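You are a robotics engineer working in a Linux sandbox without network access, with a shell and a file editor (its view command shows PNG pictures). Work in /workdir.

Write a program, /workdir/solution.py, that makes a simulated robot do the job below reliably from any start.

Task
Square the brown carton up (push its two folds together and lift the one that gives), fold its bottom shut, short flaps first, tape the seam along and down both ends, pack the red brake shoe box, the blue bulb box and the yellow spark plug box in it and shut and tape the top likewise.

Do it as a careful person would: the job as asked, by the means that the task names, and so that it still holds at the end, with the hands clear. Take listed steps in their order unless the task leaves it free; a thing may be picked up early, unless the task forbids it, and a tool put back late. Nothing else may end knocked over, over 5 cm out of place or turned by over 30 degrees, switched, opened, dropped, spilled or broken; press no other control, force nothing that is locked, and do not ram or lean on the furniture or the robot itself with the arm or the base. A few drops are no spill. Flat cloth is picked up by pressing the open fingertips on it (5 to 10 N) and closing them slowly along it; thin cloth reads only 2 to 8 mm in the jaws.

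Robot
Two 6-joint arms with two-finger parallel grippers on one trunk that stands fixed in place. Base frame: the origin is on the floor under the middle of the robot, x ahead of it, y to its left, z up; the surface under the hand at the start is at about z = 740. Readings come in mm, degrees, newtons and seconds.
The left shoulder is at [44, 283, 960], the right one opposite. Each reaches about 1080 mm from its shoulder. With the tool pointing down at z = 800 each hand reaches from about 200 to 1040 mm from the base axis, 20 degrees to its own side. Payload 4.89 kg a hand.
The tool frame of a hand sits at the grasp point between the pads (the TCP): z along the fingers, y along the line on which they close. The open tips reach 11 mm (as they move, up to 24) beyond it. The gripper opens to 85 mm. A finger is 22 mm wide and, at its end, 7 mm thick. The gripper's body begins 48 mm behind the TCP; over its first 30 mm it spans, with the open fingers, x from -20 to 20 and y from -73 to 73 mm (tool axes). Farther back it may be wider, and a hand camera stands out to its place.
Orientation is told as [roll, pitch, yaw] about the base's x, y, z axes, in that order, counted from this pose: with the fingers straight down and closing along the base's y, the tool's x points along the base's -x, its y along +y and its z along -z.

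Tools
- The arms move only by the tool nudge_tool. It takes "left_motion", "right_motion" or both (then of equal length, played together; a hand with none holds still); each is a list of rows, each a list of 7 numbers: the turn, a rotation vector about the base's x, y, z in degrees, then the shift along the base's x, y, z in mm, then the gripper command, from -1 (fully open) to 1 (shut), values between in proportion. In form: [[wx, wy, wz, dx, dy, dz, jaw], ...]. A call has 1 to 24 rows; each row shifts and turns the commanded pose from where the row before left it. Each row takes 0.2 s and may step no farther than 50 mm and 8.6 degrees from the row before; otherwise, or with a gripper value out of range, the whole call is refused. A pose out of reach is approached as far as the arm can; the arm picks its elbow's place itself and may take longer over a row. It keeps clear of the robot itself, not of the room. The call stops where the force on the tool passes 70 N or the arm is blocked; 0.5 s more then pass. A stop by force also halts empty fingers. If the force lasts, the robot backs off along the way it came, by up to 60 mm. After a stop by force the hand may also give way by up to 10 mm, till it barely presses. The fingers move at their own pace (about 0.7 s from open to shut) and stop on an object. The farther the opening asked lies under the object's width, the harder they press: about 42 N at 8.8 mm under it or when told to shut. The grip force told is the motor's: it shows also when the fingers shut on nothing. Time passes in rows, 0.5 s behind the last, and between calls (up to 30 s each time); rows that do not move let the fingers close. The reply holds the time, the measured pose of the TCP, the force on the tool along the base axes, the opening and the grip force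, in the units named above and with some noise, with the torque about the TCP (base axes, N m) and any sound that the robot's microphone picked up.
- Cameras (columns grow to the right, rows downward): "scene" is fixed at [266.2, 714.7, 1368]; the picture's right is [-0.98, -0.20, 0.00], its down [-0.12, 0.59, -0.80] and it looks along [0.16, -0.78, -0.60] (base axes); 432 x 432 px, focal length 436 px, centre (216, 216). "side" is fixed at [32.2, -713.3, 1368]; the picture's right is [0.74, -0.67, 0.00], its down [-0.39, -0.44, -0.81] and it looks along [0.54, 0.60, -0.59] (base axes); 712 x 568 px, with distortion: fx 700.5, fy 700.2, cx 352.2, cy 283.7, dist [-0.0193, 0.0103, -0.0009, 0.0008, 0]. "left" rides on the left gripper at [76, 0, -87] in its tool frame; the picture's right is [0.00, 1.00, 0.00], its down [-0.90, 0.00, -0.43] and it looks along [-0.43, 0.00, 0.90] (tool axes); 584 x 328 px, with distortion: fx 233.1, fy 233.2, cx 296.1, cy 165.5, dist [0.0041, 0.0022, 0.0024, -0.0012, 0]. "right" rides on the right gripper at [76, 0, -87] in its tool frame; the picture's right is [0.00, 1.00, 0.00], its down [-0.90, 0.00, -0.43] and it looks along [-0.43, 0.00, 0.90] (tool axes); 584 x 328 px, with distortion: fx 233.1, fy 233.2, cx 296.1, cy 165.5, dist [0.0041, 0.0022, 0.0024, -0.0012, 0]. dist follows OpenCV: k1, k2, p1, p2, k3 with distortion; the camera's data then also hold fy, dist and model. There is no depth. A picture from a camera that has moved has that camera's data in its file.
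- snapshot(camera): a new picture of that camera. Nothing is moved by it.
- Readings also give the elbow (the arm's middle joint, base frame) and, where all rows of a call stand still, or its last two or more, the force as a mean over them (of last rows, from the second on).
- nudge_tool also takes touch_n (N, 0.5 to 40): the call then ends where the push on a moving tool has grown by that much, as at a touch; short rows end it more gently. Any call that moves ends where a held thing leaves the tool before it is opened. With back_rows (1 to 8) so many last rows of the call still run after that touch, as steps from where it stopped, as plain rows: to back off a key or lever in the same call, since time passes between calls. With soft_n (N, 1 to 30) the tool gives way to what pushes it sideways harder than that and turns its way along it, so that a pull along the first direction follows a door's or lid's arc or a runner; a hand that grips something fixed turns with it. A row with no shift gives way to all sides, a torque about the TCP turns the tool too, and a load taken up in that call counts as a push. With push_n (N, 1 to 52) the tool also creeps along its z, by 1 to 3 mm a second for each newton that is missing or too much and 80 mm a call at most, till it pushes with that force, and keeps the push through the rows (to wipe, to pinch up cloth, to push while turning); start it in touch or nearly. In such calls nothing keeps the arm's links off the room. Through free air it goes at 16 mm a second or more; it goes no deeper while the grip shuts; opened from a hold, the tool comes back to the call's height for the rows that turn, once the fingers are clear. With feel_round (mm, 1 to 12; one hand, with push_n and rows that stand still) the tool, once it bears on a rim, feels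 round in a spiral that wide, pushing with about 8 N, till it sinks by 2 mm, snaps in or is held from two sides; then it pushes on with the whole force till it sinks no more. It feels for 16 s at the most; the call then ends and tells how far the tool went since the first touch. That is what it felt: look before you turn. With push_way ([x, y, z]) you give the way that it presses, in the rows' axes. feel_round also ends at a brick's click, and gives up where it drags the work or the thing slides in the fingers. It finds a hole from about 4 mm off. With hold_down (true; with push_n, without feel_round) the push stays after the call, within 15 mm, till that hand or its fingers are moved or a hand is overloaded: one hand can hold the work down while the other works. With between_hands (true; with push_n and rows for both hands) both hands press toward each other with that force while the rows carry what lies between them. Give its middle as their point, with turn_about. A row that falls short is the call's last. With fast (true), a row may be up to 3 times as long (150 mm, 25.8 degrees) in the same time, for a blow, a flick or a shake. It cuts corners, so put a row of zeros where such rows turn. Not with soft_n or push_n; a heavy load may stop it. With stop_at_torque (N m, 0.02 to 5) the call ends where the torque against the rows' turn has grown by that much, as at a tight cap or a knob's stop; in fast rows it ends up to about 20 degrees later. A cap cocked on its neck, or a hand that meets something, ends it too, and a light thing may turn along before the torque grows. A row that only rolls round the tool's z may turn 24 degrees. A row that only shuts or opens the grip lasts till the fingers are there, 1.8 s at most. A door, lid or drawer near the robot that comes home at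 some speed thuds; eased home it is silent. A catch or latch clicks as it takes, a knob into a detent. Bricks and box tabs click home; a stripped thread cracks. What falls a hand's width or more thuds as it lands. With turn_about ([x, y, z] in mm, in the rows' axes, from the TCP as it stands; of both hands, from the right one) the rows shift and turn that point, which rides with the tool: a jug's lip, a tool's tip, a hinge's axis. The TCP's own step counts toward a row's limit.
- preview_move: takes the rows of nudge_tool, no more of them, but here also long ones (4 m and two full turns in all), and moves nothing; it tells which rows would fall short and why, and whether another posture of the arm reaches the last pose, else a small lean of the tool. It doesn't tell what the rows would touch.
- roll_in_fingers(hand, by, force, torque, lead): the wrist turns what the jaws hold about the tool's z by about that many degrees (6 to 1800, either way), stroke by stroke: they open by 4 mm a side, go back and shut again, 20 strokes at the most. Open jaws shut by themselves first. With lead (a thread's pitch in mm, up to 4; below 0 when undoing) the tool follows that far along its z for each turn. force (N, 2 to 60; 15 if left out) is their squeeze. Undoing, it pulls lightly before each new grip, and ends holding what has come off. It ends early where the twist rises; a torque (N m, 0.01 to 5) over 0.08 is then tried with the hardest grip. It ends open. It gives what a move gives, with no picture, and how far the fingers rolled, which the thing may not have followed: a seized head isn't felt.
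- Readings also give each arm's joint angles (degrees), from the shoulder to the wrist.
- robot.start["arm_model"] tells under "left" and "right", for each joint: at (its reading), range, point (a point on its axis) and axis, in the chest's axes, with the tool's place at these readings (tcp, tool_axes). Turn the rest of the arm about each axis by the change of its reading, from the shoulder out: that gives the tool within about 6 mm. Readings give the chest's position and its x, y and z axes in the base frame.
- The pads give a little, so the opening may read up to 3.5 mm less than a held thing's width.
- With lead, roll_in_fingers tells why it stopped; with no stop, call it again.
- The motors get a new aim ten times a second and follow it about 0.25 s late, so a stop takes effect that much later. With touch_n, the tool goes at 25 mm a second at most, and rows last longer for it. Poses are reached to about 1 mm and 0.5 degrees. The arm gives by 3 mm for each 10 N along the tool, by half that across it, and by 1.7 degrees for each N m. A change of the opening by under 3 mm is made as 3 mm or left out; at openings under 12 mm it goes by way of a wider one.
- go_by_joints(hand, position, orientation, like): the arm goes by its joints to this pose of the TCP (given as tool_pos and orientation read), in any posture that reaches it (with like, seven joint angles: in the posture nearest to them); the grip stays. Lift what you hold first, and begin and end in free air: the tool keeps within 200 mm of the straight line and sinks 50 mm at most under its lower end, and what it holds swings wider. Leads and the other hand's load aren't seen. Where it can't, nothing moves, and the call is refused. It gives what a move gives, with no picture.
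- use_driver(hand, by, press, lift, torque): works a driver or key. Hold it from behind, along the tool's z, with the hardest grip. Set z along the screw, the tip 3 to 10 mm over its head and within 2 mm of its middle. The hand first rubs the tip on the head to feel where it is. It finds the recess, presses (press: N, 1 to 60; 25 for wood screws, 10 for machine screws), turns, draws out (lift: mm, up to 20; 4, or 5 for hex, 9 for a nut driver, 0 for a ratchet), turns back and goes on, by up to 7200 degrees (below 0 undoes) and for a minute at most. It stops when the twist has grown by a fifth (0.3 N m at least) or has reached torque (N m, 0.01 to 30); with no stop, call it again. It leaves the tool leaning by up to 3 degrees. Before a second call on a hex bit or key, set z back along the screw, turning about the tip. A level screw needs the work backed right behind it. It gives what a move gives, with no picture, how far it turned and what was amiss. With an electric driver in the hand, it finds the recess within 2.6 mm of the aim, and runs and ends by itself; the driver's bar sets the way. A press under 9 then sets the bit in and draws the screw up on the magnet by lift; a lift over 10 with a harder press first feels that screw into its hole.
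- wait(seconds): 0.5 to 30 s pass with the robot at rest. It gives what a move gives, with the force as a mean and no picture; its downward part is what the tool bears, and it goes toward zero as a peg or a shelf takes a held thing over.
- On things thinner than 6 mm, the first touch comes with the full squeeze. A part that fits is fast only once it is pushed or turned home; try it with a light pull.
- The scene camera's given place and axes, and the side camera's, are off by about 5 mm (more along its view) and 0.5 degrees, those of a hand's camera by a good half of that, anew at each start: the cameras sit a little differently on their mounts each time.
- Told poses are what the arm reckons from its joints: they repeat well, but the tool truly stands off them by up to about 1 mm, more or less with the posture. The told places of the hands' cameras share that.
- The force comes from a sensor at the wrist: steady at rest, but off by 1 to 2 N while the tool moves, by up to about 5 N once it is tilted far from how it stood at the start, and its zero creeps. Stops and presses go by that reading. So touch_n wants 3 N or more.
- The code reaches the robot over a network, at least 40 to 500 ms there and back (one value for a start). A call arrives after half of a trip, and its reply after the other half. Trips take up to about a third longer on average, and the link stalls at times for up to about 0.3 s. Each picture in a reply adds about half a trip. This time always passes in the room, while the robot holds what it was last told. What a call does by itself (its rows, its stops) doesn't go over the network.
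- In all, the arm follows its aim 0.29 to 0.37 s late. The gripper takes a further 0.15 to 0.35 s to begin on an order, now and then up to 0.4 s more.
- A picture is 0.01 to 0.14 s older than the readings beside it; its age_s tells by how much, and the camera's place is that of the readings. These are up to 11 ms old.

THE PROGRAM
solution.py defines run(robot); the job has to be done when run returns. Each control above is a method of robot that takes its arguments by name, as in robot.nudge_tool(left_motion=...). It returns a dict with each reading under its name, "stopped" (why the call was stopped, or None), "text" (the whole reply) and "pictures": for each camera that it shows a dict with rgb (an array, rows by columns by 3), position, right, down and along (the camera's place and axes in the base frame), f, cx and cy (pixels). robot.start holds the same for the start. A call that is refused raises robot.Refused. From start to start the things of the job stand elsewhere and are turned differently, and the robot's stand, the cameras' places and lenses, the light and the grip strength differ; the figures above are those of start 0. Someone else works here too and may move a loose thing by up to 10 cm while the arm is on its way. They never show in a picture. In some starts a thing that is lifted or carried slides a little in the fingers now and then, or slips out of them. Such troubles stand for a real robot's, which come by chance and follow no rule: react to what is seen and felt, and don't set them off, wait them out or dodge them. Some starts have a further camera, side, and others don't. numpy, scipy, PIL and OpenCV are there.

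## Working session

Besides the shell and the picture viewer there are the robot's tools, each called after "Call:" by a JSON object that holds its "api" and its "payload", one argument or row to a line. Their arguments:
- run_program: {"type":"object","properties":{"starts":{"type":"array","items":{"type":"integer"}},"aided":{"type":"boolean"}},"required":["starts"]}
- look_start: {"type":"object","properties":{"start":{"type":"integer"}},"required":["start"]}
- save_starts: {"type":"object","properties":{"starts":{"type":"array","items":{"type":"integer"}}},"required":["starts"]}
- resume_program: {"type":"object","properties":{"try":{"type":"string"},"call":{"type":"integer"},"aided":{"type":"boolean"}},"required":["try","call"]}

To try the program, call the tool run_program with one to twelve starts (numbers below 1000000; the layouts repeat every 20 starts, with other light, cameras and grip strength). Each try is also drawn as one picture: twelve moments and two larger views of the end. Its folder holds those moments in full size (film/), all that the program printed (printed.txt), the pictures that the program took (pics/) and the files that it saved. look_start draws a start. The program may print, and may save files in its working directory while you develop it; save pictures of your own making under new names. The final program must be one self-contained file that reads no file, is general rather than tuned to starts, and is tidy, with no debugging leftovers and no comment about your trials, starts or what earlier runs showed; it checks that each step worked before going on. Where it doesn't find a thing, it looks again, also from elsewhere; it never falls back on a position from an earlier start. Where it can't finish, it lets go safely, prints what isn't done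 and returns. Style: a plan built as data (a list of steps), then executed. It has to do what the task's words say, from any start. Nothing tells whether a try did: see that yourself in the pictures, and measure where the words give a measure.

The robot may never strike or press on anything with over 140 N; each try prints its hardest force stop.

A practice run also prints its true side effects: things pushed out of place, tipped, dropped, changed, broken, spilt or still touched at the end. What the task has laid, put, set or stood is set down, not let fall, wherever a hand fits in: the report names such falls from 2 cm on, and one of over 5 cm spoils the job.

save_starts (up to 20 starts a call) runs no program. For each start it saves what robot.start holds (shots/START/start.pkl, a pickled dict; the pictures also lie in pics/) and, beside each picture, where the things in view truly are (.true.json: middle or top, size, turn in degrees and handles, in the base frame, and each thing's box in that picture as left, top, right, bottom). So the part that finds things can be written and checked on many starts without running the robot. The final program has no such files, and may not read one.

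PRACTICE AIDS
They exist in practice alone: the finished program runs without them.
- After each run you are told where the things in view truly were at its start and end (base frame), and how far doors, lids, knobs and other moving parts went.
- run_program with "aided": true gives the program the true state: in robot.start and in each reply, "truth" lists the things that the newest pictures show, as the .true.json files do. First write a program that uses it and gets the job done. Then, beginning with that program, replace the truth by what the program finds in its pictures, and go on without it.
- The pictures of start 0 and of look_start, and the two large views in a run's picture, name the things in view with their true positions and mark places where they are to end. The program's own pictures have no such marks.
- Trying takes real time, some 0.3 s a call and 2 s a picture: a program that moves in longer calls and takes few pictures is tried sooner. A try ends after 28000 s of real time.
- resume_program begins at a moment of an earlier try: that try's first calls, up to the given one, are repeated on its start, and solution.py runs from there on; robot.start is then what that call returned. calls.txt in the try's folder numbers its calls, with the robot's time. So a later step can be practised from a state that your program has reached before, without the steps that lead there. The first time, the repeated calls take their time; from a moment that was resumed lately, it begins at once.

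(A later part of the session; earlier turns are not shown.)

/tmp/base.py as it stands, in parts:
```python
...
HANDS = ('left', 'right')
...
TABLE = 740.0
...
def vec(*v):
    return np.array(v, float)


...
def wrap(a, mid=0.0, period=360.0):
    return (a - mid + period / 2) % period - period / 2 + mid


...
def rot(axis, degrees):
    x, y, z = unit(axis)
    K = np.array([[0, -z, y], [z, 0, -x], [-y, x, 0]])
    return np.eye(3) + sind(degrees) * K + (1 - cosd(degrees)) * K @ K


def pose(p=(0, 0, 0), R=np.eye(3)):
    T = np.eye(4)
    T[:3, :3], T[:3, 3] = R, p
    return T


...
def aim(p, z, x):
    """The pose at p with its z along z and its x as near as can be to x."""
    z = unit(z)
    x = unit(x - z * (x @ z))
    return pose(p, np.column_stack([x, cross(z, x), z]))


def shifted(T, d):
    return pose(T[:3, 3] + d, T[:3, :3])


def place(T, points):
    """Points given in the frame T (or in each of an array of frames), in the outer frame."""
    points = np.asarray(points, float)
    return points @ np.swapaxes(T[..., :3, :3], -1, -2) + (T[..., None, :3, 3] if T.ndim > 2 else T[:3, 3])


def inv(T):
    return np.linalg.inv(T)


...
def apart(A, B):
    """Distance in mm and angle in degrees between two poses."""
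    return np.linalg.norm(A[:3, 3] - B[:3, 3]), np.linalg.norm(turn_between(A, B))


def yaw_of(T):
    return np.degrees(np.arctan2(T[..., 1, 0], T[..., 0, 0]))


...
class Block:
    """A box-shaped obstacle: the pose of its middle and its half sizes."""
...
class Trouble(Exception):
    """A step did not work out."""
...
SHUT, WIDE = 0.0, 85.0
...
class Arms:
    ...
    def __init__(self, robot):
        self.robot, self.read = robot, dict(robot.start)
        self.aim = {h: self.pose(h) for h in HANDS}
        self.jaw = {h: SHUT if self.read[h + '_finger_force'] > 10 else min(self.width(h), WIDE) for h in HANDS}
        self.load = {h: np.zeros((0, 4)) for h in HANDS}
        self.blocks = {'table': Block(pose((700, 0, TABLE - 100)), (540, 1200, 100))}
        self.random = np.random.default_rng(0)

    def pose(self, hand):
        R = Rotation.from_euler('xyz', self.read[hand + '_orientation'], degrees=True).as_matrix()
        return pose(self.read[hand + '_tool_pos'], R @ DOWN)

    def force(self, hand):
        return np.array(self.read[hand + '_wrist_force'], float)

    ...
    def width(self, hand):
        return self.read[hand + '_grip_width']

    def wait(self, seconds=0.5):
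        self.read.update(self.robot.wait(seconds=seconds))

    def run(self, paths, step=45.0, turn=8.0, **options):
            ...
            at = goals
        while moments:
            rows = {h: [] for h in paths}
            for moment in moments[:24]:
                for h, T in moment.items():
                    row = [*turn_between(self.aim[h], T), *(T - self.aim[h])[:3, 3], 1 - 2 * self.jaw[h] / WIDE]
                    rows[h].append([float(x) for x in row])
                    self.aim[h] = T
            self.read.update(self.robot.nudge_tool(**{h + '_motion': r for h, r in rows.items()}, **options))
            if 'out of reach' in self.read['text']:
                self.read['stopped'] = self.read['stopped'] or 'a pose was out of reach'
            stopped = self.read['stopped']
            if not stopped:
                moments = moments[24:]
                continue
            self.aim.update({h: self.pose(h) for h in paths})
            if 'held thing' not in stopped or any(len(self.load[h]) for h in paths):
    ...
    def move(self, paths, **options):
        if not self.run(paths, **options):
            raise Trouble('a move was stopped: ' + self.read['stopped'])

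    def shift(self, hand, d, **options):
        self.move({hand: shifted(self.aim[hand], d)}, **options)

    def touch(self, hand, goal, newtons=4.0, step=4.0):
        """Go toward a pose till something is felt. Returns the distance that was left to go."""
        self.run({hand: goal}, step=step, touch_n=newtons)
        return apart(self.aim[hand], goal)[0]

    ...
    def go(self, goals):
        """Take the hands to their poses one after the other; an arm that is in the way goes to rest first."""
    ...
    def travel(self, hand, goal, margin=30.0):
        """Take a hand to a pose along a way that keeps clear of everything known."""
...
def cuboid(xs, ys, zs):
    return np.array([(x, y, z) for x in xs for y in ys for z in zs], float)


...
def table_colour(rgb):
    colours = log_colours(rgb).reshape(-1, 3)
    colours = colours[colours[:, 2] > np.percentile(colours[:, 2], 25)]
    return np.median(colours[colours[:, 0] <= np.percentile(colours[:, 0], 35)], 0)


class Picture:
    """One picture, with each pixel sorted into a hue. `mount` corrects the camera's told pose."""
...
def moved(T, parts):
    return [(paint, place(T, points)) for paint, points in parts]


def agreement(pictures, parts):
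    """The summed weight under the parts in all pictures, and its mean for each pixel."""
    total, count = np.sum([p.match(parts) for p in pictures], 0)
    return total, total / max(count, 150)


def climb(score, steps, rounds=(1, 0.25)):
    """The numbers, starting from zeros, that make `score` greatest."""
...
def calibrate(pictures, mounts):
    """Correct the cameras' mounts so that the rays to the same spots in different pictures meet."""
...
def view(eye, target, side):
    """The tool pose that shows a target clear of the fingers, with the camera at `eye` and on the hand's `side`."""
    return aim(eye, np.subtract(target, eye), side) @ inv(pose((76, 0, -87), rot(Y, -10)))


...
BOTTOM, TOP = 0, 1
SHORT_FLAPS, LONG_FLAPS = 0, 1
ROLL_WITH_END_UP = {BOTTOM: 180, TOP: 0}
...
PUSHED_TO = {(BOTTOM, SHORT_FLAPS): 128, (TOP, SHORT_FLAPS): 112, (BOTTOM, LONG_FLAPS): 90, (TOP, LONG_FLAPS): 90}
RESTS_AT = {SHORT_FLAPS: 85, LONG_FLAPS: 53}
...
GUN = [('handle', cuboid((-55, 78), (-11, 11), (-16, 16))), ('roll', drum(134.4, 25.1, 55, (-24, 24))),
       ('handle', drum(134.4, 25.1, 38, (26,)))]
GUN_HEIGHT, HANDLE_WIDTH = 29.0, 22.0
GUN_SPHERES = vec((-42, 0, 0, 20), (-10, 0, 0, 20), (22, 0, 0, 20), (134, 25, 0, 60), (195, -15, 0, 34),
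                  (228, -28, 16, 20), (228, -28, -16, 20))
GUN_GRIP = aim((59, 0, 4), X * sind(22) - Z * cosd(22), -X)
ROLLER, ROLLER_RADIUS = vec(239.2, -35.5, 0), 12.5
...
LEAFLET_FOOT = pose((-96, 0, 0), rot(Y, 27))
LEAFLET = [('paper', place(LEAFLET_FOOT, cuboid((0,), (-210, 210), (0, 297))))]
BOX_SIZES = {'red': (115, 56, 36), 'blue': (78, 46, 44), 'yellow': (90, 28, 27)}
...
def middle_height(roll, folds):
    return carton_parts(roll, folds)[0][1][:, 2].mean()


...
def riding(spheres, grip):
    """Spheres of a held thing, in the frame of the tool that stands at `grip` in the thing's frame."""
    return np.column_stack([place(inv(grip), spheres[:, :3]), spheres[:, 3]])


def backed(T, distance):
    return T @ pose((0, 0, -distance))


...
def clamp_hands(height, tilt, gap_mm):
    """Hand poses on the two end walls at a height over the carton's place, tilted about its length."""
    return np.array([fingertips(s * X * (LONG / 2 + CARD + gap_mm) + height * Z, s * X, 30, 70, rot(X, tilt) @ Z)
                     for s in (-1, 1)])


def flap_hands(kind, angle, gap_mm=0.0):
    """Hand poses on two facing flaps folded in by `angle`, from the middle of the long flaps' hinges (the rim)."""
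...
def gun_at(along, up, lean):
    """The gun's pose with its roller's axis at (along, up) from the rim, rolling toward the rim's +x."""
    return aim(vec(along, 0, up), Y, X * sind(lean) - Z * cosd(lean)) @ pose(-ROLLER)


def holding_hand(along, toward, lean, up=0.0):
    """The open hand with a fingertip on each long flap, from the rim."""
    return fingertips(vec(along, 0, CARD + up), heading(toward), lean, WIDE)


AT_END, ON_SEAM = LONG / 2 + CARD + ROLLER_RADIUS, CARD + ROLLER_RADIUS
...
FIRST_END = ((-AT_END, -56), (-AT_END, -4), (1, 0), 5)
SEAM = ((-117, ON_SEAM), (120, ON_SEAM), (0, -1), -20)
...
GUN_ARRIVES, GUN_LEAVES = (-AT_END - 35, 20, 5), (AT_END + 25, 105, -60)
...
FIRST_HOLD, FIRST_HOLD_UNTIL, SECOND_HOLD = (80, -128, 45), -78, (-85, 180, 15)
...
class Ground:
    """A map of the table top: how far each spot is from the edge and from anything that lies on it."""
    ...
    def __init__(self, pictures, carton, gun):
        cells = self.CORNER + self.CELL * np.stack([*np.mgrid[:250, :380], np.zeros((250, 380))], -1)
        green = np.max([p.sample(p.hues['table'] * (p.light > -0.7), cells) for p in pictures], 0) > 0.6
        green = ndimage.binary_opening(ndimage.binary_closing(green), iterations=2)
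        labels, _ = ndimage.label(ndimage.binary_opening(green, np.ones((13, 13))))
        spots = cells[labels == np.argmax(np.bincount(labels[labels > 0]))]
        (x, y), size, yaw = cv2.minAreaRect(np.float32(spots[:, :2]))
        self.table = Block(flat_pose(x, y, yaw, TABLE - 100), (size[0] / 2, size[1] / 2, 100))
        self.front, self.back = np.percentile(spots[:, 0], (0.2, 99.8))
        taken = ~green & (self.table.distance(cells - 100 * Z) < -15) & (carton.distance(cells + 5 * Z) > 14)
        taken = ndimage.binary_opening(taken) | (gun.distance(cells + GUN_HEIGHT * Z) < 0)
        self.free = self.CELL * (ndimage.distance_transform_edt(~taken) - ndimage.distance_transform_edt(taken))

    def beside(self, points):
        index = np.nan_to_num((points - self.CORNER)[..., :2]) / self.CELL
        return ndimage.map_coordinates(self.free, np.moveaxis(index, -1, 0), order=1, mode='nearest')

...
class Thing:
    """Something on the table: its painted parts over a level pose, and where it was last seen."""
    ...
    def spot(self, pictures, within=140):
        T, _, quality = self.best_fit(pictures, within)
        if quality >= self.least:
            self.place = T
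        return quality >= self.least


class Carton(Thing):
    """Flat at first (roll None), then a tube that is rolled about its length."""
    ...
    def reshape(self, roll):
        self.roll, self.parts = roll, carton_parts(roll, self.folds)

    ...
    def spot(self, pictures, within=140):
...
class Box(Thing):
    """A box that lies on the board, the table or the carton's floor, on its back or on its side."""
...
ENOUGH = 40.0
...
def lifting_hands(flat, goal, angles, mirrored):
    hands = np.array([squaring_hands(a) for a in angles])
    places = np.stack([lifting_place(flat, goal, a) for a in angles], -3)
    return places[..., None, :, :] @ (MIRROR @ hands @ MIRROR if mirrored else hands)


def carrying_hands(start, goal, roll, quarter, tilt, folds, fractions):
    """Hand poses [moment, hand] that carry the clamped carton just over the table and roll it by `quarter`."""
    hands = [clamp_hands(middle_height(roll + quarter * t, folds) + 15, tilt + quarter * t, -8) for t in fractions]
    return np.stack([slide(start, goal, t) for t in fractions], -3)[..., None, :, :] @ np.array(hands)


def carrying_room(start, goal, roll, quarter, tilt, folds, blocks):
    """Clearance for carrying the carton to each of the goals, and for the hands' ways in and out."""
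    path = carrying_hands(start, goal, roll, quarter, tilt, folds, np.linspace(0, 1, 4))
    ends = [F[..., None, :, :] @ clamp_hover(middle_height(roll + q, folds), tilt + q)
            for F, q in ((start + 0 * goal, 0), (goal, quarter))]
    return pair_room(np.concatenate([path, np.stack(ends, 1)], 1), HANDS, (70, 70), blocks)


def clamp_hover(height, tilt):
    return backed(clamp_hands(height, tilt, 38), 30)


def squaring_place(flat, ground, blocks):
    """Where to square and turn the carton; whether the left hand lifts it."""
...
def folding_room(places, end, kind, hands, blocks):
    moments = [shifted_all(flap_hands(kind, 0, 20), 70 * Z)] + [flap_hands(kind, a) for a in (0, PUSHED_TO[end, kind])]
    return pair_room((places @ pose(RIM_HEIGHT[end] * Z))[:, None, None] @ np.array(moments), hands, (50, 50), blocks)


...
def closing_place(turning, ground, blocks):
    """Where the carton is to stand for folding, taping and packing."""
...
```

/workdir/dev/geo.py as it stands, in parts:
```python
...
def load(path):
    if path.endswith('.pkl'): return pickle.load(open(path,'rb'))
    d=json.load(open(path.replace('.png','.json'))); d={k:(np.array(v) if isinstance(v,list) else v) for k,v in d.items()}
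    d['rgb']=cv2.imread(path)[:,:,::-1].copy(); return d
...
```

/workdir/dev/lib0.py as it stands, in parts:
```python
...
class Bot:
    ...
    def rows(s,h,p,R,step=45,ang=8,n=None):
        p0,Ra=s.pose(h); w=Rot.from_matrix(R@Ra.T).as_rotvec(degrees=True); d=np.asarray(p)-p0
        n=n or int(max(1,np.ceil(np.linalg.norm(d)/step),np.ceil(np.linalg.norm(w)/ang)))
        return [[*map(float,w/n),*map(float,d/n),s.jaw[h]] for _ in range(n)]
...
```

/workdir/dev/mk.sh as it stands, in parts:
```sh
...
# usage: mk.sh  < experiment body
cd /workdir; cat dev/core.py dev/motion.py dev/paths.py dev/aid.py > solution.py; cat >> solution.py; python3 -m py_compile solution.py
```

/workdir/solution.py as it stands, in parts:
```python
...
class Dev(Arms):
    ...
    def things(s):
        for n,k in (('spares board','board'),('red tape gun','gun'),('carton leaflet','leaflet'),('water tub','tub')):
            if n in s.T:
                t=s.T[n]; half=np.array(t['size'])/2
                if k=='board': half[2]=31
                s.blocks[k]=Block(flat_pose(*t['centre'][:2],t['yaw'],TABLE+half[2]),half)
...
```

View /tmp/m.png

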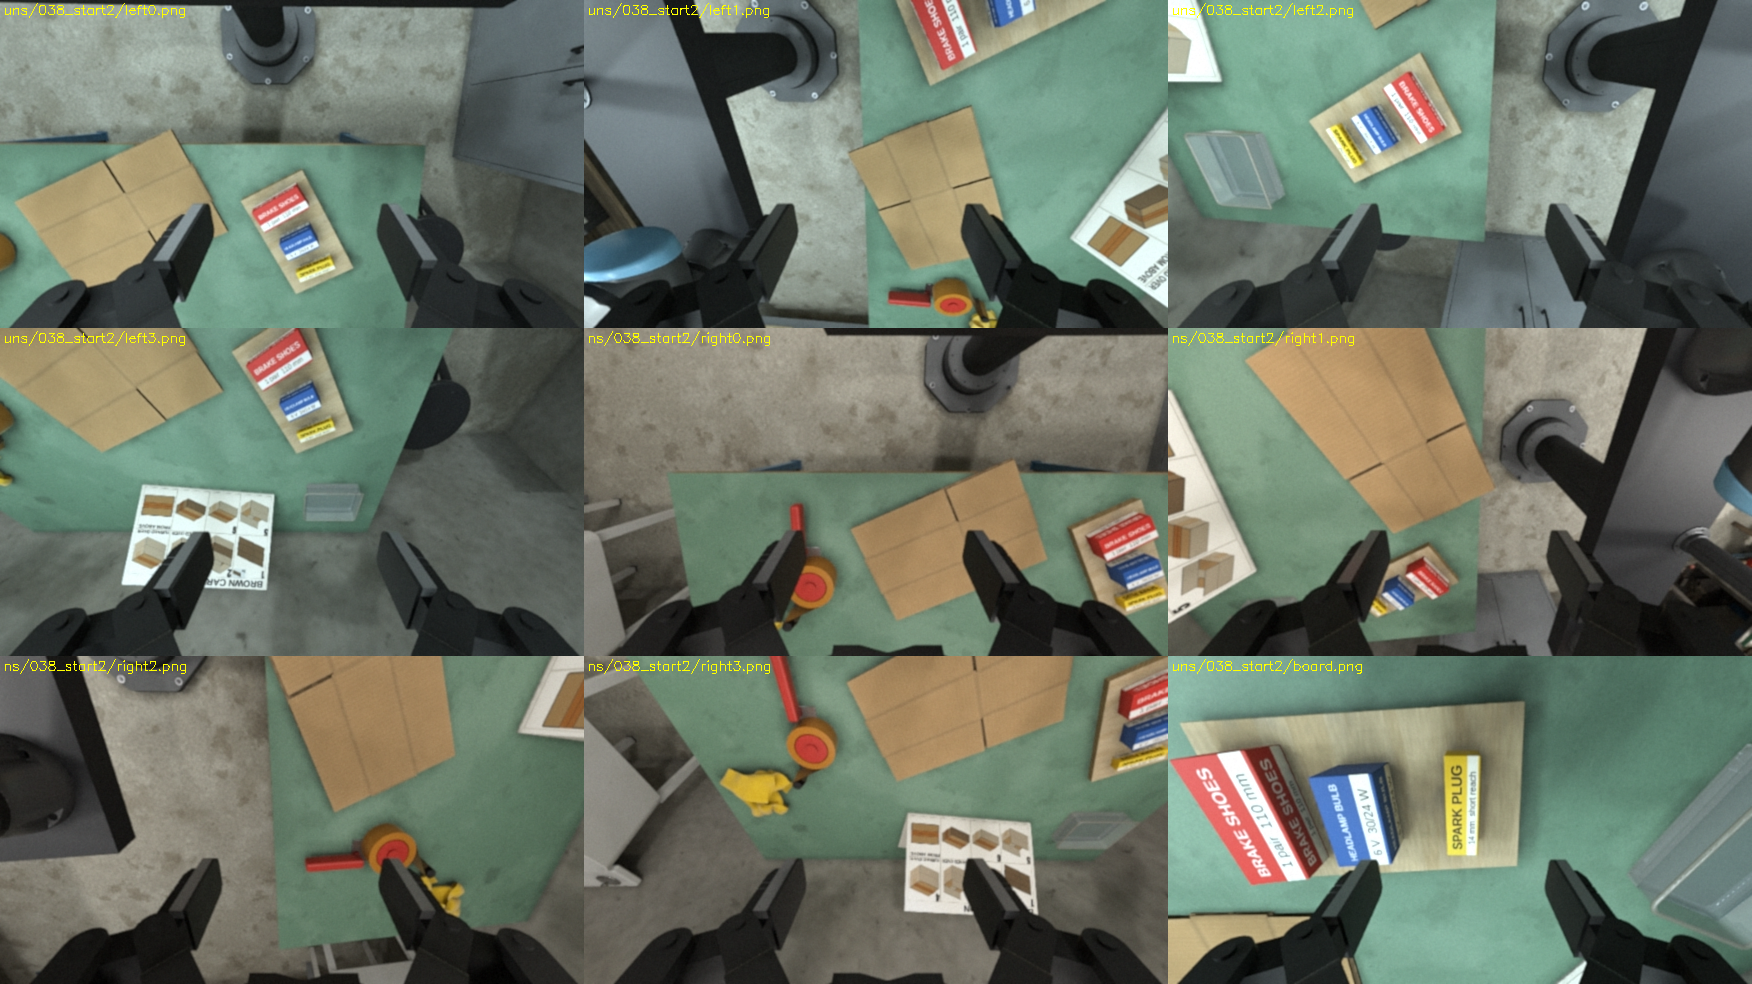

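```bash
cd /workdir; head -30 runs/038_start2/calls.txt | cut -c1-200; grep -n -i "rip" -r runs/029*/printed.txt | head -20; cat runs/029*/solution.py | tail -25
```

```text
1 2.1 s nudge_tool
2 4.5 s nudge_tool
3 4.7 s snapshot
4 5.0 s snapshot
5 8.7 s nudge_tool
6 12.4 s nudge_tool
7 12.7 s snapshot
8 13.1 s snapshot
9 18.9 s nudge_tool
10 20.8 s nudge_tool
11 26.6 s nudge_tool
12 28.7 s nudge_tool
13 28.9 s snapshot
14 29.3 s snapshot
15 32.8 s nudge_tool
16 36.2 s nudge_tool
17 36.4 s snapshot
18 36.8 s snapshot
19 39.9 s nudge_tool
20 40.1 s snapshot
21 43.2 s nudge_tool
22 43.4 s snapshot
1:grip [-5.5, -2.9, -0.2] [0.2, -0.3, -0.1, 0.5, 0.0, -0.2, -1.4, -0.1]
2: 80 11 -30 [-2.8, -6.6, 4.4] [0.0, 1.0, 2.0] [78.2, 1.5, 13.2] ['heard: rip, rip']
3: 125 11 -45 [-2.1, -5.8, 1.3] [-0.0, 0.0, 2.0] [125.3, 1.2, 12.2] ['heard: rip, rip']
7: 133 -8 -70 [3.9, -6.8, -1.7] [-4.0, 1.0, 3.0] [137.0, 2.6, -9.2] ['heard: rip']
11: 127 -20 -70 [3.8, -6.8, -1.5] [-6.0, 1.0, 3.0] [132.0, 2.4, -22.2] ['heard: rip']
12: 127 -35 -70 [5.5, -7.9, -1.1] [-6.0, 0.0, 3.0] [132.1, 2.5, -36.6] ['heard: rip']
    verbose=False
def true_grip(b,G,h='right'):
    """G refined from the true centre and handle points (pivot about b and shift)."""
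    t=b.T['red tape gun']; P=place(inv(b.pose(h)),[t['centre'],t['handles'][0]])
    def model(p): return pose(G[:3,3]+(p[1],0,p[2]),rot(Y,p[0])@G[:3,:3])
    r=optimize.least_squares(lambda p:np.r_[(place(inv(model(p)),[(94,17,0),(0,0,0)])-P).ravel(),0.5*p[1:]],[0,0,0])
    print('grip',r1(r.x),r1(r.fun)); return model(r.x)
def heard(b): return [l for l in b.read['text'].split('\n') if 'heard' in l]
def run(robot):
    b=Dev(robot); b.snap('side'); b.things(); h='right'; b.blocks.pop('gun',0)
    rim=flat_pose(442.3,-199.3,-75,926)
    G=pose((60,0,4),true_grip(b,aim((60,0,4),-Z*cosd(20)+X*sind(20),-X))[:3,:3])
    b.load[h]=GUN_SPHERES.copy(); b.load[h][:,:3]=place(inv(G),GUN_SPHERES[:,:3])
    def rep(t):
        f=(b.force(h))@rim[:3,:3]; print(t,r1(f),r1(b.force('left')@rim[:3,:3],0),r1((inv(rim)@b.pose(h)@inv(G)@pose(ROLLER))[:3,3]),heard(b))
    def go(a,u,p,t=''): b.move({h:gun_at(rim,a,u,p)@G},step=6,turn=4); rep('%s %.0f %.0f %.0f'%(t,a,u,p))
    b.shift('left',3*rim[:3,0])
    go(80,11,-30); go(125,11,-45); go(140,6,-60); go(142,-8,-70)
    for a in (136,133,130,127): go(a,-8,-70)
    b.state('corner')
    for d in (-20,-35,-50,-65): go(127,d,-70)
    b.state('down')
    go(160,-65,-70); b.state('away')
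    for p in (-55,-40,-25,-10): go(200,-65,p); b.state('p%d'%p)
    go(200,30,-10); b.state('up')
```

```bash
cd /workdir; python3 - <<'E'
import re
p='dev/motion.py'; s=open(p).read()
s=s.replace("""        self.random = np.random.default_rng(0)
""","""        self.random = np.random.default_rng(0)
        self.sounds = ''

    def note(self, reply):
        self.read.update(reply)
        self.sounds += str(reply.get('heard') or '')
""")
s=s.replace("self.read.update(self.robot.wait(seconds=seconds))","self.note(self.robot.wait(seconds=seconds))")
s=s.replace("self.read.update(self.robot.nudge_tool(**{h + '_motion': r for h, r in rows.items()}, **options))","self.note(self.robot.nudge_tool(**{h + '_motion': r for h, r in rows.items()}, **options))")
open(p,'w').write(s)
p='dev/things.py'; s=open(p).read()
s=s.replace("""        labels, _ = ndimage.label(ndimage.binary_opening(green, np.ones((13, 13))))
        spots = cells[labels == np.argmax(np.bincount(labels[labels > 0]))]
""","""        labels, _ = ndimage.label(ndimage.binary_opening(green, np.ones((13, 13))))
        areas = np.bincount(labels[labels > 0])
        spots = cells[np.isin(labels, np.flatnonzero(areas > areas.max() / 8))]
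""")
open(p,'w').write(s)
E
cat > dev/job.py <<'E'


# ---------------------------------------------------------------- the job

ROLLER_PUSH = 7.0


def survey_views(hand):
    side, y = (1, 130) if hand == 'left' else (-1, -440)
    return [view(vec(380, y, 1270), (350, y, TABLE), -X),
            view(vec(520, y - side * 40, 1200), (480, y - side * 160, TABLE), side * Y),
            view(vec(440, y - side * 110, 1200), (500, y - side * 40, TABLE), -side * Y),
            view(vec(420, y, 1270), (760, y, TABLE), -X)]


def by_hand(hands, poses):
    """A pose or a list of poses for each of two hands, from an array [hand] or [moment, hand]."""
    return dict(zip(hands, np.moveaxis(np.array(poses), -3, 0)))


class Job(Arms):
    """The steps of the plan. Each raises Trouble where it did not work out, and may then be tried again."""

    def __init__(self, robot):
        super().__init__(robot)
        self.blocks['shelf'] = Block(pose((940, 0, 1470)), (200, 1000, 100))
        self.mounts, self.tints = {h: np.eye(4) for h in HANDS}, {}
        self.carton = Carton()
        self.gun = Thing('tape gun', moved(pose(GUN_HEIGHT * Z), GUN), 'red', (1500, 6000), 0.4, 180)
        self.boxes = {hue: Box(hue) for hue in BOX_SIZES}
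        self.turning = self.closing = self.way = self.hold = None

    # ------------------------------------------------------------ looking

    def snapshot(self, hand):
        return self.robot.snapshot(camera=hand)['pictures'][hand]

    def look(self, hands):
        return [Picture(self.snapshot(h), self.tints[h], self.mounts[h]) for h in hands]

    def survey(self):
        """Look over the table from several sides, check the cameras against each other, and find the things."""
        shots = {h: [] for h in HANDS}
        for views in zip(*map(survey_views, HANDS)):
            self.go(dict(zip(HANDS, views)))
            for h in HANDS:
                shots[h].append(self.snapshot(h))
        self.tints = {h: table_colour(np.vstack([shot['rgb'] for shot in shots[h]])) for h in HANDS}
        pictures = [Picture(shot, self.tints[h], self.mounts[h]) for h in HANDS for shot in shots[h]]
        calibrate(pictures, list(self.mounts.values()))
        for thing in (self.carton, self.gun, *self.boxes.values()):
            if not thing.spot(pictures):
                self.search(thing)
            self.blocks[thing.name] = thing
        ground = self.blocks['ground'] = Ground(pictures, self.carton, self.gun)
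        self.blocks['shelf'] = Block(pose((ground.back - 45, 0, 1470)), (210, 1000, 100))
        leaflet = Thing('leaflet', LEAFLET, 'white', (1e4, 3e5), 0.3, 90)
        if leaflet.spot(pictures):
            self.blocks['leaflet'] = Block(leaflet.place @ LEAFLET_FOOT @ pose((10, 0, 149)), (10, 210, 149))

    def search(self, thing):
        """Look for a thing all over the table with the free hands."""
        for hand in [h for h in HANDS if not len(self.load[h])]:
            pictures = []
            for T in survey_views(hand):
                self.go({hand: T})
                pictures += self.look([hand])
            if thing.spot(pictures, within=np.inf):
                return
        raise Trouble('the %s was not found' % thing.name)

    def close_in(self, thing, hovers):
        """Take hands to their poses over a thing and look at it from there; follow it if it has been moved."""
        for _ in range(4):
            goals, before = hovers(), thing.place
            self.go(goals)
            if not thing.spot(self.look(goals)):
                self.search(thing)
            elif np.max(np.divide(apart(before, thing.place), (8, 4))) < 1:
                return
        raise Trouble('the %s does not stay put' % thing.name)

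    def clutter(self):
        return {name: block for name, block in self.blocks.items() if block is not self.carton}

    def reach(self, goals):
        """Go straight to these poses, expecting to touch nothing."""
        if not self.run(goals, step=5, touch_n=7):
            raise Trouble('something was in the way')

    def squeeze(self, hands, goals, axis):
        """Take two hands toward each other; the force that each of them then feels."""
        self.wait()
        before = [self.force(h) for h in hands]
        self.move(by_hand(hands, goals), step=5)
        return [abs((self.force(h) - f) @ axis) for h, f in zip(hands, before)]

    # ------------------------------------------------------------ the carton

    def square(self):
        """Push the two folds together, lift the one that gives, and bend it over till the creases have set."""
        carton, ground = self.carton, self.blocks['ground']
        goal, mirrored, _ = squaring_place(carton.place, ground, self.clutter())
        hands = HANDS[::-1] if mirrored else HANDS
        low, rising = hands

        def hands_at(angles):
            return lifting_hands(carton.place, goal, angles, mirrored)

        def spread(up):
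            poses, u = hands_at([3])[0], carton.place[:3, 0]
            free = [ground.beside(place(T, cuboid((-11, 11), (-40, 0, 40), (0,)))).min() for T in poses]
            gaps = 16 + np.clip(np.array(free) - 20, 8, 22)
            return by_hand(hands, [shifted(T, s * g * u + up * Z) for T, s, g in zip(poses, (-1, 1), gaps)])

        self.jaw = {low: 60.0, rising: 50.0}
        self.close_in(carton, lambda: spread(60))
        self.move(spread(35))
        self.reach(spread(0))
        if min(self.squeeze(hands, hands_at([3]), carton.place[:3, 0])) < 15:
            raise Trouble('the folds were not caught')
        self.move(by_hand(hands, hands_at([*np.arange(6, 61, 2), *np.arange(62, 95, 1.5)])))
        away = shifted(backed(self.aim[low], 60), -25 * goal[:3, 0])
        self.move({low: [away, shifted(away, 200 * Z)]})
        self.move({rising: hands_at(np.arange(95, 138, 2))[:, 1]})
        self.wait(3.5)
        self.move({rising: hands_at(np.arange(134, 100, -4))[:, 1]})
        self.shift(rising, 15 * goal[:3, 0] + 20 * Z, step=5)
        self.shift(rising, 50 * goal[:3, 0] + 60 * Z, step=15)
        self.turning = carton.place = goal @ pose((8, 0, 0), rot(Z, 180 * mirrored))
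        carton.reshape(90 if mirrored else -90)
        self.closing = closing_place(self.turning, ground, self.clutter())[0]

    def stand(self, end):
        """Turn the carton, a quarter at a time, till it stands at its place with this end up."""
        carton = self.carton

        def best_tilt(start, goal, roll, quarter):
            tilts = np.arange(-45, 46, 15) - quarter / 2
            rooms = [carrying_room(start, goal[None], roll, quarter, t, carton.folds, self.clutter())[0] for t in tilts]
            return max(zip(np.minimum(rooms, ENOUGH) - np.abs(tilts + quarter / 2) / 10, tilts))

        for _ in range(6):
            to_go = wrap(ROLL_WITH_END_UP[end] - carton.roll)
            if not to_go and np.max(np.divide(apart(carton.place, self.closing), (25, 8))) < 1:
                return
            plans = []
            for quarters in ([[-90, -90], [90, 90]] if abs(to_go) > 90 else [[to_go]]):
                for rolls in (quarters, quarters + [0], [0] + quarters, [0] + quarters + [0]):
                    for between in (self.turning, self.closing):
                        stops = [carton.place] + [between] * (len(rolls) - 1) + [self.closing]
                        legs = [(a, b, carton.roll + sum(rolls[:i]), q)
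                                for i, (a, b, q) in enumerate(zip(stops, stops[1:], rolls))]
                        rooms, tilts = zip(*[best_tilt(*leg) for leg in legs])
                        plans.append((min(*rooms, 15) - 3 * len(legs), stops[1], rolls[0], tilts[0]))
            self.carry(*max(plans, key=lambda plan: plan[0])[1:])
        raise Trouble('the carton does not stand at its place')

    def carry(self, goal, quarter, tilt):
        """Clamp the carton by its end walls, roll it by `quarter` on its way to the goal, and set it down."""
        carton = self.carton
        before, after = (middle_height(carton.roll + q, carton.folds) for q in (0, quarter))
        self.jaw = {h: 70.0 for h in HANDS}
        self.close_in(carton, lambda: by_hand(HANDS, carton.place @ clamp_hover(before, tilt)))
        self.move(by_hand(HANDS, carton.place @ clamp_hands(before, tilt, 15)), step=15)
        forces = self.squeeze(HANDS, carton.place @ clamp_hands(before, tilt, -8), carton.place[:3, 0])
        if min(forces) < 10:
            raise Trouble('the carton was not caught')
        self.move(by_hand(HANDS, carrying_hands(carton.place, goal, carton.roll, quarter, tilt, carton.folds,
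                                                np.linspace(0, 1, 16))), step=20)
        carton.place = goal
        carton.reshape(wrap(carton.roll + quarter))
        self.move(by_hand(HANDS, [goal @ clamp_hands(after, tilt + quarter, g) for g in (-8, 5)]), step=4)
        self.move(by_hand(HANDS, goal @ clamp_hover(after, tilt + quarter)), step=20)
        if not carton.spot(self.look(HANDS), within=40):
            raise Trouble('the carton is not where it was set down')

    def fold(self, end, kind):
        """Fold two facing flaps in, and hold them till their creases have set."""
        carton = self.carton
        hands = max((HANDS, HANDS[::-1]), key=lambda h: folding_room(carton.place[None], end, kind, h, self.clutter()))

        def hands_at(angles, gap_mm=0.0, up=0.0):
            return by_hand(hands, [carton.rim(end) @ pose(up * Z) @ flap_hands(kind, a, gap_mm) for a in angles])

        self.jaw = {h: 50.0 for h in HANDS}
        self.close_in(carton, lambda: {h: T[0] for h, T in hands_at([0], 20, 70).items()})
        self.move(hands_at([0], 20, 40))
        self.reach(hands_at([0], 20))
        self.move(hands_at(np.linspace(0, PUSHED_TO[end, kind], 20)), step=10)
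        self.wait(5)
        self.move(hands_at(np.linspace(PUSHED_TO[end, kind], RESTS_AT[kind] - 30, 9)), step=20)
        self.move(hands_at([RESTS_AT[kind] - 30], 10, 80))
        carton.folds[end, kind] = RESTS_AT[kind]
        carton.reshape(carton.roll)
        carton.spot(self.look(HANDS), within=40)

    # ------------------------------------------------------------ the tape

    def take_gun(self):
        def grip():
            return self.gun.place @ pose(GUN_HEIGHT * Z) @ GUN_GRIP

        self.jaw['right'] = 45.0
        self.close_in(self.gun, lambda: {'right': backed(grip(), 110)})
        self.move({'right': backed(grip(), 50)})
        self.reach({'right': grip()})
        self.grip('right', SHUT)
        if abs(self.width('right') - HANDLE_WIDTH) > 5:
            raise Trouble('the gun was not caught by its handle')
        self.hold, self.load['right'] = GUN_GRIP, riding(GUN_SPHERES, GUN_GRIP)
        del self.blocks[self.gun.name]
        self.check_gun()
        self.shift('right', 130 * Z, step=15)
        self.check_gun()

    def check_gun(self):
        """See how the gun sits in the fingers: it may have slid, or turned about the line on which they close."""
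        pictures, tool = self.look(['right']), self.pose('right')

        def hold(p):
            return pose(GUN_GRIP[:3, 3] + (p[1], 0, p[2]), rot(Y, p[0]) @ GUN_GRIP[:3, :3])

        def seen(p):
            return agreement(pictures, moved(tool @ inv(hold(p)), GUN))

        p = climb(lambda p: seen(p)[0], (5, 5, 5), (1, 0.3, 0.1))
        self.hold = hold(p)
        return p, seen(p)

    def put_gun_back(self):
        def grip():
            return self.gun.place @ pose(GUN_HEIGHT * Z) @ self.hold

        self.go({'right': shifted(grip(), 130 * Z)})
        self.check_gun()
        self.move({'right': shifted(grip(), 15 * Z)}, step=20)
        self.touch('right', shifted(grip(), -6 * Z), 4, 3)
        self.load['right'], self.blocks[self.gun.name] = NO_LOAD, self.gun
        self.grip('right', 45.0)
        self.move({'right': backed(self.aim['right'], 110)}, step=20)
        self.gun.spot(self.look(['right']))

    def hold_flaps(self, rim, along, toward, lean):
        """Press both long flaps shut with the left hand's open fingers."""
        self.move({'left': rim @ holding_hand(along, toward, lean, 6)}, step=10)
        self.wait()
        self.touch('left', rim @ holding_hand(along, toward, lean, -14), 7, 3)
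        self.shift('left', -2 * Z)

    def roll_on(self, rim, start, stop, way, lean, meanwhile=()):
        """Press the roller on and roll it along with an even push; whether tape was heard to run off."""
        def roller(point, depth):
            return rim @ gun_at(*(point + depth * vec(*way)), lean) @ self.hold

        def lacking():
            return ROLLER_PUSH + (self.force('right') - unloaded) @ rim[:3, :3] @ vec(way[0], 0, way[1])

        self.move({'right': roller(start, -12)}, step=20)
        self.wait()
        unloaded, self.sounds = self.force('right'), ''
        depth = 14 - self.touch('right', roller(start, 14), 4, 3)
        for point in [start] * 3 + list(np.linspace(start, stop, int(np.linalg.norm(np.subtract(stop, start)) / 20) + 2)[1:]):
            depth = min(depth + np.clip(lacking() / 2.5, -3, 3), 25)
            self.move({'right': roller(point, depth)}, step=6)
        return 'rip' in self.sounds

    def tape(self, end):
        carton = self.carton
        if self.hold is None:
            self.take_gun()
        self.jaw['left'] = WIDE
        self.close_in(carton, lambda: {'left': carton.rim(end) @ holding_hand(FIRST_HOLD[0], -180, 15, 90)})
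        rim = carton.rim(end)
        self.move({'left': rim @ holding_hand(FIRST_HOLD[0], -180, 15, 4)}, step=10)
        self.move({'left': [rim @ holding_hand(FIRST_HOLD[0], toward, lean, 4)
                            for toward, lean in np.linspace((-180, 15), FIRST_HOLD[1:], 10)]})
        self.hold_flaps(rim, *FIRST_HOLD)
        carton.folds[end] = 90
        carton.reshape(carton.roll)
        self.travel('right', rim @ gun_at(*GUN_ARRIVES) @ self.hold)
        self.check_gun()
        self.move({'right': rim @ gun_at(GUN_ARRIVES[0], FIRST_END[0][1], GUN_ARRIVES[2]) @ self.hold})
        self.roll_on(rim, *FIRST_END)
        self.move({'right': [rim @ gun_at(*at) @ self.hold for at in ((-AT_END - 9, -4, 5), (-AT_END - 9, 28, 5))]}, step=10)
        self.roll_on(rim, SEAM[0], (FIRST_HOLD_UNTIL, ON_SEAM), *SEAM[2:])


NO_LOAD = np.zeros((0, 4))

PLAN = [('look over the table', Job.survey),
        ('square the carton up', Job.square),
        ('stand it bottom up', Job.stand, BOTTOM),
        ('fold the short bottom flaps', Job.fold, BOTTOM, SHORT_FLAPS),
        ('fold the long bottom flaps', Job.fold, BOTTOM, LONG_FLAPS),
        ('tape the bottom', Job.tape, BOTTOM)]
E
cat > dev/aid2.py <<'E'


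# ---------------------------------------------------------------- practice only
import base64, json, pickle, sys, time, traceback, zlib
def r1(v,n=1): return np.round(v,n).tolist()
class Counting:
    def __init__(s,robot,n): s.r,s.n,s.start,s.Refused=robot,n,robot.start,robot.Refused
    def __getattr__(s,k):
        def call(**a):
            s.n+=1; return getattr(s.r,k)(**a)
        return call
NAMES={'carton':'brown carton','tape gun':'red tape gun','red box':'red brake shoe box','blue box':'blue bulb box','yellow box':'yellow spark plug box'}
class Dev(Job):
    verbose=0
    def __init__(s,robot,n=0):
        super().__init__(Counting(robot,n)); s.T={}; s.seen=[]; s.take(robot.start); s.keep=True
    def take(s,r):
        L=r.get('truth') or []
        for t in L: s.T[t['name'].replace('brown carton ','')]=t
        s.seen=[t['name'].replace('brown carton ','') for t in L]
    def snapshot(s,c,name=None):
        r=s.robot.snapshot(camera=c); s.take(r); pic=r['pictures'][c]; name=name or 'c%03d%s'%(s.robot.n,c[0])
        if s.keep:
            cv2.imwrite(name+'.png',pic['rgb'][:,:,::-1])
            json.dump({**{k:(v.tolist() if isinstance(v,np.ndarray) else v) for k,v in pic.items() if k!='rgb'},'truth':r.get('truth'),'hand':c,'tint':r1(s.tints.get(c,0),4),'mount':r1(s.mounts.get(c,0),6),
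                   'read':{k:v for k,v in s.read.items() if k.startswith(('left_','right_'))}},open(name+'.json','w'))
        return pic
    def say(s,*a): print('[%d %.0fs]'%(s.robot.n,s.read['t']),*a)
    def state(s,tag,cam=None):
        s.snapshot(cam or ('side' if 'side' in s.robot.start['pictures'] or s.side else 'scene'),tag); c=s.T.get('brown carton',{})
        s.say(tag,c.get('centre'),c.get('yaw'),c.get('tilt'),'' if 'brown carton' in s.seen else 'old',' '.join(''.join(w[0] for w in n.split())+str(round(t['now'])) for n,t in sorted(s.T.items(),key=lambda x:x[0][::-1]) if 'now' in t and n in s.seen))
    side=False
    def run(s,paths,*a,**k):
        ok=super().run(paths,*a,**k)
        e={h:r1(apart(s.aim[h],s.pose(h))) for h in paths}
        if max(max(d[0]/14,d[1]/6) for d in e.values())>1 or s.verbose>1 or (not ok and 'touch_n' not in k):
            s.say('   OFF',e,{h:r1(s.read[h+'_joint angles'],0) for h in paths},s.read['stopped'])
        return ok
    def squeeze(s,*a):
        f=super().squeeze(*a); s.say('squeeze',r1(f)); return f
    def carry(s,goal,q,t):
        s.say('carry',xy(s.carton.place),s.carton.roll,'->',xy(goal),q,t); super().carry(goal,q,t)
    def check_gun(s):
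        r=super().check_gun(); o=''
        if 'red tape gun' in s.seen:
            t=s.T['red tape gun']; P=place(inv(s.pose('right')),[t['centre'],t['handles'][0]])
            model=lambda p:pose(GUN_GRIP[:3,3]+(p[1],0,p[2]),rot(Y,p[0])@GUN_GRIP[:3,:3])
            o=r1(optimize.least_squares(lambda p:(place(inv(model(p)),[(94,17,0),(0,0,0)])-P).ravel(),[0,0,0]).x)
        s.say('gun in hand',r1(r[0]),r1(r[1],2),'true',o,'w',s.width('right')); return r
    def roll_on(s,rim,*a,**k):
        s.rim=rim; r=super().roll_on(rim,*a,**k); s.say('rolled',a[:2],r,s.sounds); s.rim=None; return r
    rim=None
    def note(s,reply):
        super().note(reply)
        if s.rim is not None and s.verbose: s.say('  roller',r1((inv(s.rim)@s.pose('right')@inv(s.hold)@pose(ROLLER))[:3,3]),'F',r1(s.force('right')@s.rim[:3,:3]),'L',r1(s.force('left')@s.rim[:3,:3]),reply.get('heard'))
        elif reply.get('heard') and s.rim is None: s.say('heard',reply['heard'])
    def save(s,k):
        d={a:v for a,v in s.__dict__.items() if a not in('robot','read','random','T','seen','keep','verbose')}
        def plain(v):
            if isinstance(v,(Thing,Block,Ground)): return ('obj',type(v).__name__,id(v),{a:(np.float16(b) if a=='free' else plain(b)) for a,b in v.__dict__.items()})
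            if isinstance(v,dict): return {a:plain(b) for a,b in v.items()}
            return v
        open('state%s.txt'%k,'w').write('%d %s'%(s.robot.n,base64.b64encode(zlib.compress(pickle.dumps(plain(d)))).decode()))
    def restore(s,text):
        n,blob=text.split(); s.robot.n=int(n); made={}
        def real(v):
            if isinstance(v,tuple) and len(v)==4 and isinstance(v[0],str) and v[0]=='obj':
                if v[2] not in made:
                    made[v[2]]=o=object.__new__(globals()[v[1]]); o.__dict__.update({a:(np.float64(b) if a=='free' else real(b)) for a,b in v[3].items()})
                return made[v[2]]
            if isinstance(v,dict): return {a:real(b) for a,b in v.items()}
            return v
        s.__dict__.update(real(pickle.loads(zlib.decompress(base64.b64decode(blob))))); s.side=True
xy=lambda T:(round(T[0,3]),round(T[1,3]),round(float(yaw_of(T))))
JOB=[None]
_fit=Thing.best_fit
def best_fit(t,pictures,within):
    T,total,q=_fit(t,pictures,within); s=JOB[0]; n=NAMES.get(t.name); o=''
    if T is not None and n in s.T:
        u=s.T[n]; c=place(T,(94,17,0)) if t is s.gun else T[:3,3]; d=c[:2]-u['centre'][:2]
        if t is s.carton and t.roll is not None and 'inside' in s.T:
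            W=[s.T[w]['centre'] for w in('left wall','right wall') if w in s.seen]
            d=c[:2]-np.mean(W,0)[:2] if len(W)==2 else d*np.nan
        o='err %s %.1f'%(r1(d),wrap(yaw_of(T)-u['yaw'],0,180))
    s.say('  fit',t.name,xy(T) if T is not None else None,'q%.2f'%q,'n%d'%total,o); return T,total,q
Thing.best_fit=best_fit
def begin(robot):
    JOB[0]=job=Dev(robot)
    if STATE: job.restore(STATE)
    return job
def steps(job,first,last=None,states=True):
    for k,(name,step,*args) in list(enumerate(PLAN))[first:last]:
        t0=time.time(); job.say('==',k,name)
        try: step(job,*args)
        except Trouble as e:
            job.say('TROUBLE',e); job.state('trouble'); return False
        if states: job.state('s%d'%k)
        job.save(k+1)
    return True
E
cat > dev/build.sh <<'E'
#!/bin/bash
# usage: build.sh final | build.sh [statefile] < body
cd /workdir
cat dev/core.py dev/motion.py dev/sight.py dev/things.py dev/places.py dev/job.py > /tmp/base.py
if [ "$1" = final ]; then cp /tmp/base.py solution.py; else
{ cat /tmp/base.py dev/aid2.py; if [ -n "$1" ]; then echo "STATE='$(cat $1)'"; echo "resume at call $(cut -d' ' -f1 $1)" >&2; else echo "STATE=None"; fi; cat; } > solution.py; fi
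python3 -m py_compile solution.py && python3 -m pyflakes solution.py 2>/dev/null | head
E
chmod +x dev/build.sh
dev/build.sh <<'E'
def run(robot):
    job=begin(robot); job.side=True; job.verbose=1; steps(job,0)
E
```

```text
(no output)
```

Call:
{"api": "run_program", "payload": {
  "starts": [14],
  "aided": true
}}

```text
start 14: the program ran to its end; ended at 93 s after 39 calls; force stops 0; side effects: none; picture: runs/039_start14/film.png
truly, at the start (base frame, mm): brown carton middle [433.0, -199.0, 742.0], turned -92.0 degrees; red brake shoe box middle [424.0, 138.0, 776.0], turned 115.0 degrees; brown carton inside top [388.0, -197.0, 828.0], turned -92.0 degrees; blue bulb box middle [508.0, 170.0, 780.0], turned 111.0 degrees; yellow spark plug box middle [587.0, 201.0, 771.0], turned 108.0 degrees; spares board middle [508.0, 170.0, 749.0], turned 111.0 degrees; brown carton back top flap middle [520.0, -372.0, 752.0], turned to 0.0 degrees (shut 90.0, open 0.0); brown carton right top flap middle [515.0, -407.0, 745.0], turned to -0.0 degrees (shut 90.0, open 0.0); brown carton back wall middle [426.0, -368.0, 752.0], turned to 178.0 degrees (shut 90.0, open 0.0); brown carton right wall middle [425.0, -404.0, 745.0], turned to 2.0 degrees (shut 90.0, open 0.0); brown carton front top flap middle [526.0, -202.0, 742.0], turned to 0.0 degrees (shut 90.0, open 0.0); brown carton left top flap middle [524.0, -167.0, 749.0], turned to 0.0 degrees (shut 90.0, open 0.0); water tub middle [816.0, 250.0, 767.0], turned -90.0 degrees; brown carton left wall middle [434.0, -163.0, 749.0], turned to 2.0 degrees (shut 90.0, open 0.0); brown carton back bottom flap middle [333.0, -365.0, 752.0], turned to 0.0 degrees (shut 90.0, open 0.0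); brown carton right bottom flap middle [335.0, -400.0, 745.0], turned to -0.0 degrees (shut 90.0, open 0.0)
truly, at the end (base frame, mm): red brake shoe box middle [424.0, 138.0, 776.0], turned 115.0 degrees; brown carton inside top [388.0, -197.0, 828.0], turned -92.0 degrees; blue bulb box middle [508.0, 170.0, 780.0], turned 111.0 degrees; yellow spark plug box middle [587.0, 201.0, 771.0], turned 108.0 degrees
truly, parts that move: brown carton back top flap turns from 90 (shut) to 0 (open) degrees: 0 at the start, 0 to 0 on the way, 0 at the end; brown carton right top flap turns from 90 (shut) to 0 (open) degrees: -0 at the start, -0 to -0 on the way, -0 at the end; brown carton back wall turns from 90 (shut) to 0 (open) degrees: 178 at the start, 178 to 178 on the way, 178 at the end; brown carton right wall turns from 90 (shut) to 0 (open) degrees: 2 at the start, 2 to 2 on the way, 2 at the end; brown carton front top flap turns from 90 (shut) to 0 (open) degrees: 0 at the start, 0 to 0 on the way, 0 at the end; brown carton left top flap turns from 90 (shut) to 0 (open) degrees: 0 at the start, 0 to 0 on the way, 0 at the end; brown carton left wall turns from 90 (shut) to 0 (open) degrees: 2 at the start, 2 to 2 on the way, 2 at the end; brown carton back bottom flap turns from 90 (shut) to 0 (open) degrees: 0 at the start, 0 to 0 on the way, 0 at the end
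[0 0s] == 0 look over the table
[19 41s]   fit carton (427, -372, 88) q0.96 n112869 err [-6.2, -173.0] -0.2
[19 41s]   fit tape gun (346, -624, 9) q0.63 n6001 err [-3.5, -0.9] 0.7
[19 41s]   fit red box (424, 138, 114) q0.77 n6174 err [-0.5, -0.4] -1.2
[19 41s]   fit red box (424, 138, 114) q0.77 n6174 err [-0.5, -0.4] -1.2
[19 41s]   fit red box (422, 136, 117) q0.83 n5363 err [-2.2, -2.4] 1.9
[19 41s]   fit red box (424, 140, 114) q0.70 n5447 err [0.1, 2.0] -0.6
[19 41s]   fit red box (428, 139, 116) q0.81 n5039 err [3.8, 1.1] 1.4
[19 41s]   fit blue box (509, 169, 111) q0.76 n3273 err [0.5, -0.6] -0.3
[19 41s]   fit blue box (509, 169, 111) q0.76 n3273 err [0.5, -0.6] -0.3
[19 41s]   fit blue box (509, 169, 111) q0.78 n3294 err [0.8, -0.6] -0.1
[19 41s]   fit blue box (513, 175, 108) q0.66 n2733 err [4.6, 4.8] -2.5
[19 41s]   fit blue box (512, 174, 111) q0.67 n2778 err [4.3, 4.4] -0.4
[19 41s]   fit yellow box (587, 200, 103) q0.26 n953 err [0.2, -0.7] -5.0
[19 41s]   fit yellow box (587, 200, 103) q0.26 n953 err [0.2, -0.7] -5.0
[19 41s]   fit yellow box (588, 199, 104) q0.28 n1000 err [0.7, -2.1] -4.4
[19 41s]   fit yellow box (594, 206, 104) q0.23 n806 err [7.0, 4.9] -3.9
[19 41s]   fit yellow box (594, 205, 104) q0.24 n849 err [6.5, 4.2] -3.9
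[29 70s]   fit yellow box (589, 200, 107) q0.32 n831 err [2.1, -1.3] -0.6
[29 70s]   fit yellow box (589, 200, 107) q0.32 n831 err [2.1, -1.3] -0.6
[29 70s]   fit yellow box (588, 200, 109) q0.33 n853 err [1.2, -1.0] 1.3
[29 70s]   fit yellow box (594, 203, 110) q0.37 n905 err [7.2, 2.1] 1.6
[29 70s]   fit yellow box (593, 203, 111) q0.39 n935 err [5.7, 1.8] 3.0
[38 92s]   fit yellow box (590, 207, 102) q0.21 n201 err [3.3, 6.3] -6.1
[38 92s]   fit yellow box (590, 207, 102) q0.21 n201 err [3.3, 6.3] -6.1
[38 92s]   fit yellow box (589, 207, 101) q0.22 n208 err [2.3, 6.3] -6.6
[38 92s]   fit yellow box (594, 231, 105) q0.22 n197 err [7.0, 29.7] -3.3
[38 92s]   fit yellow box (594, 231, 106) q0.23 n202 err [7.4, 30.4] -1.5
[38 92s] TROUBLE the yellow box was not found
[39 92s] trouble [433.0, -199.0, 742.0] -92.0 0 old
```

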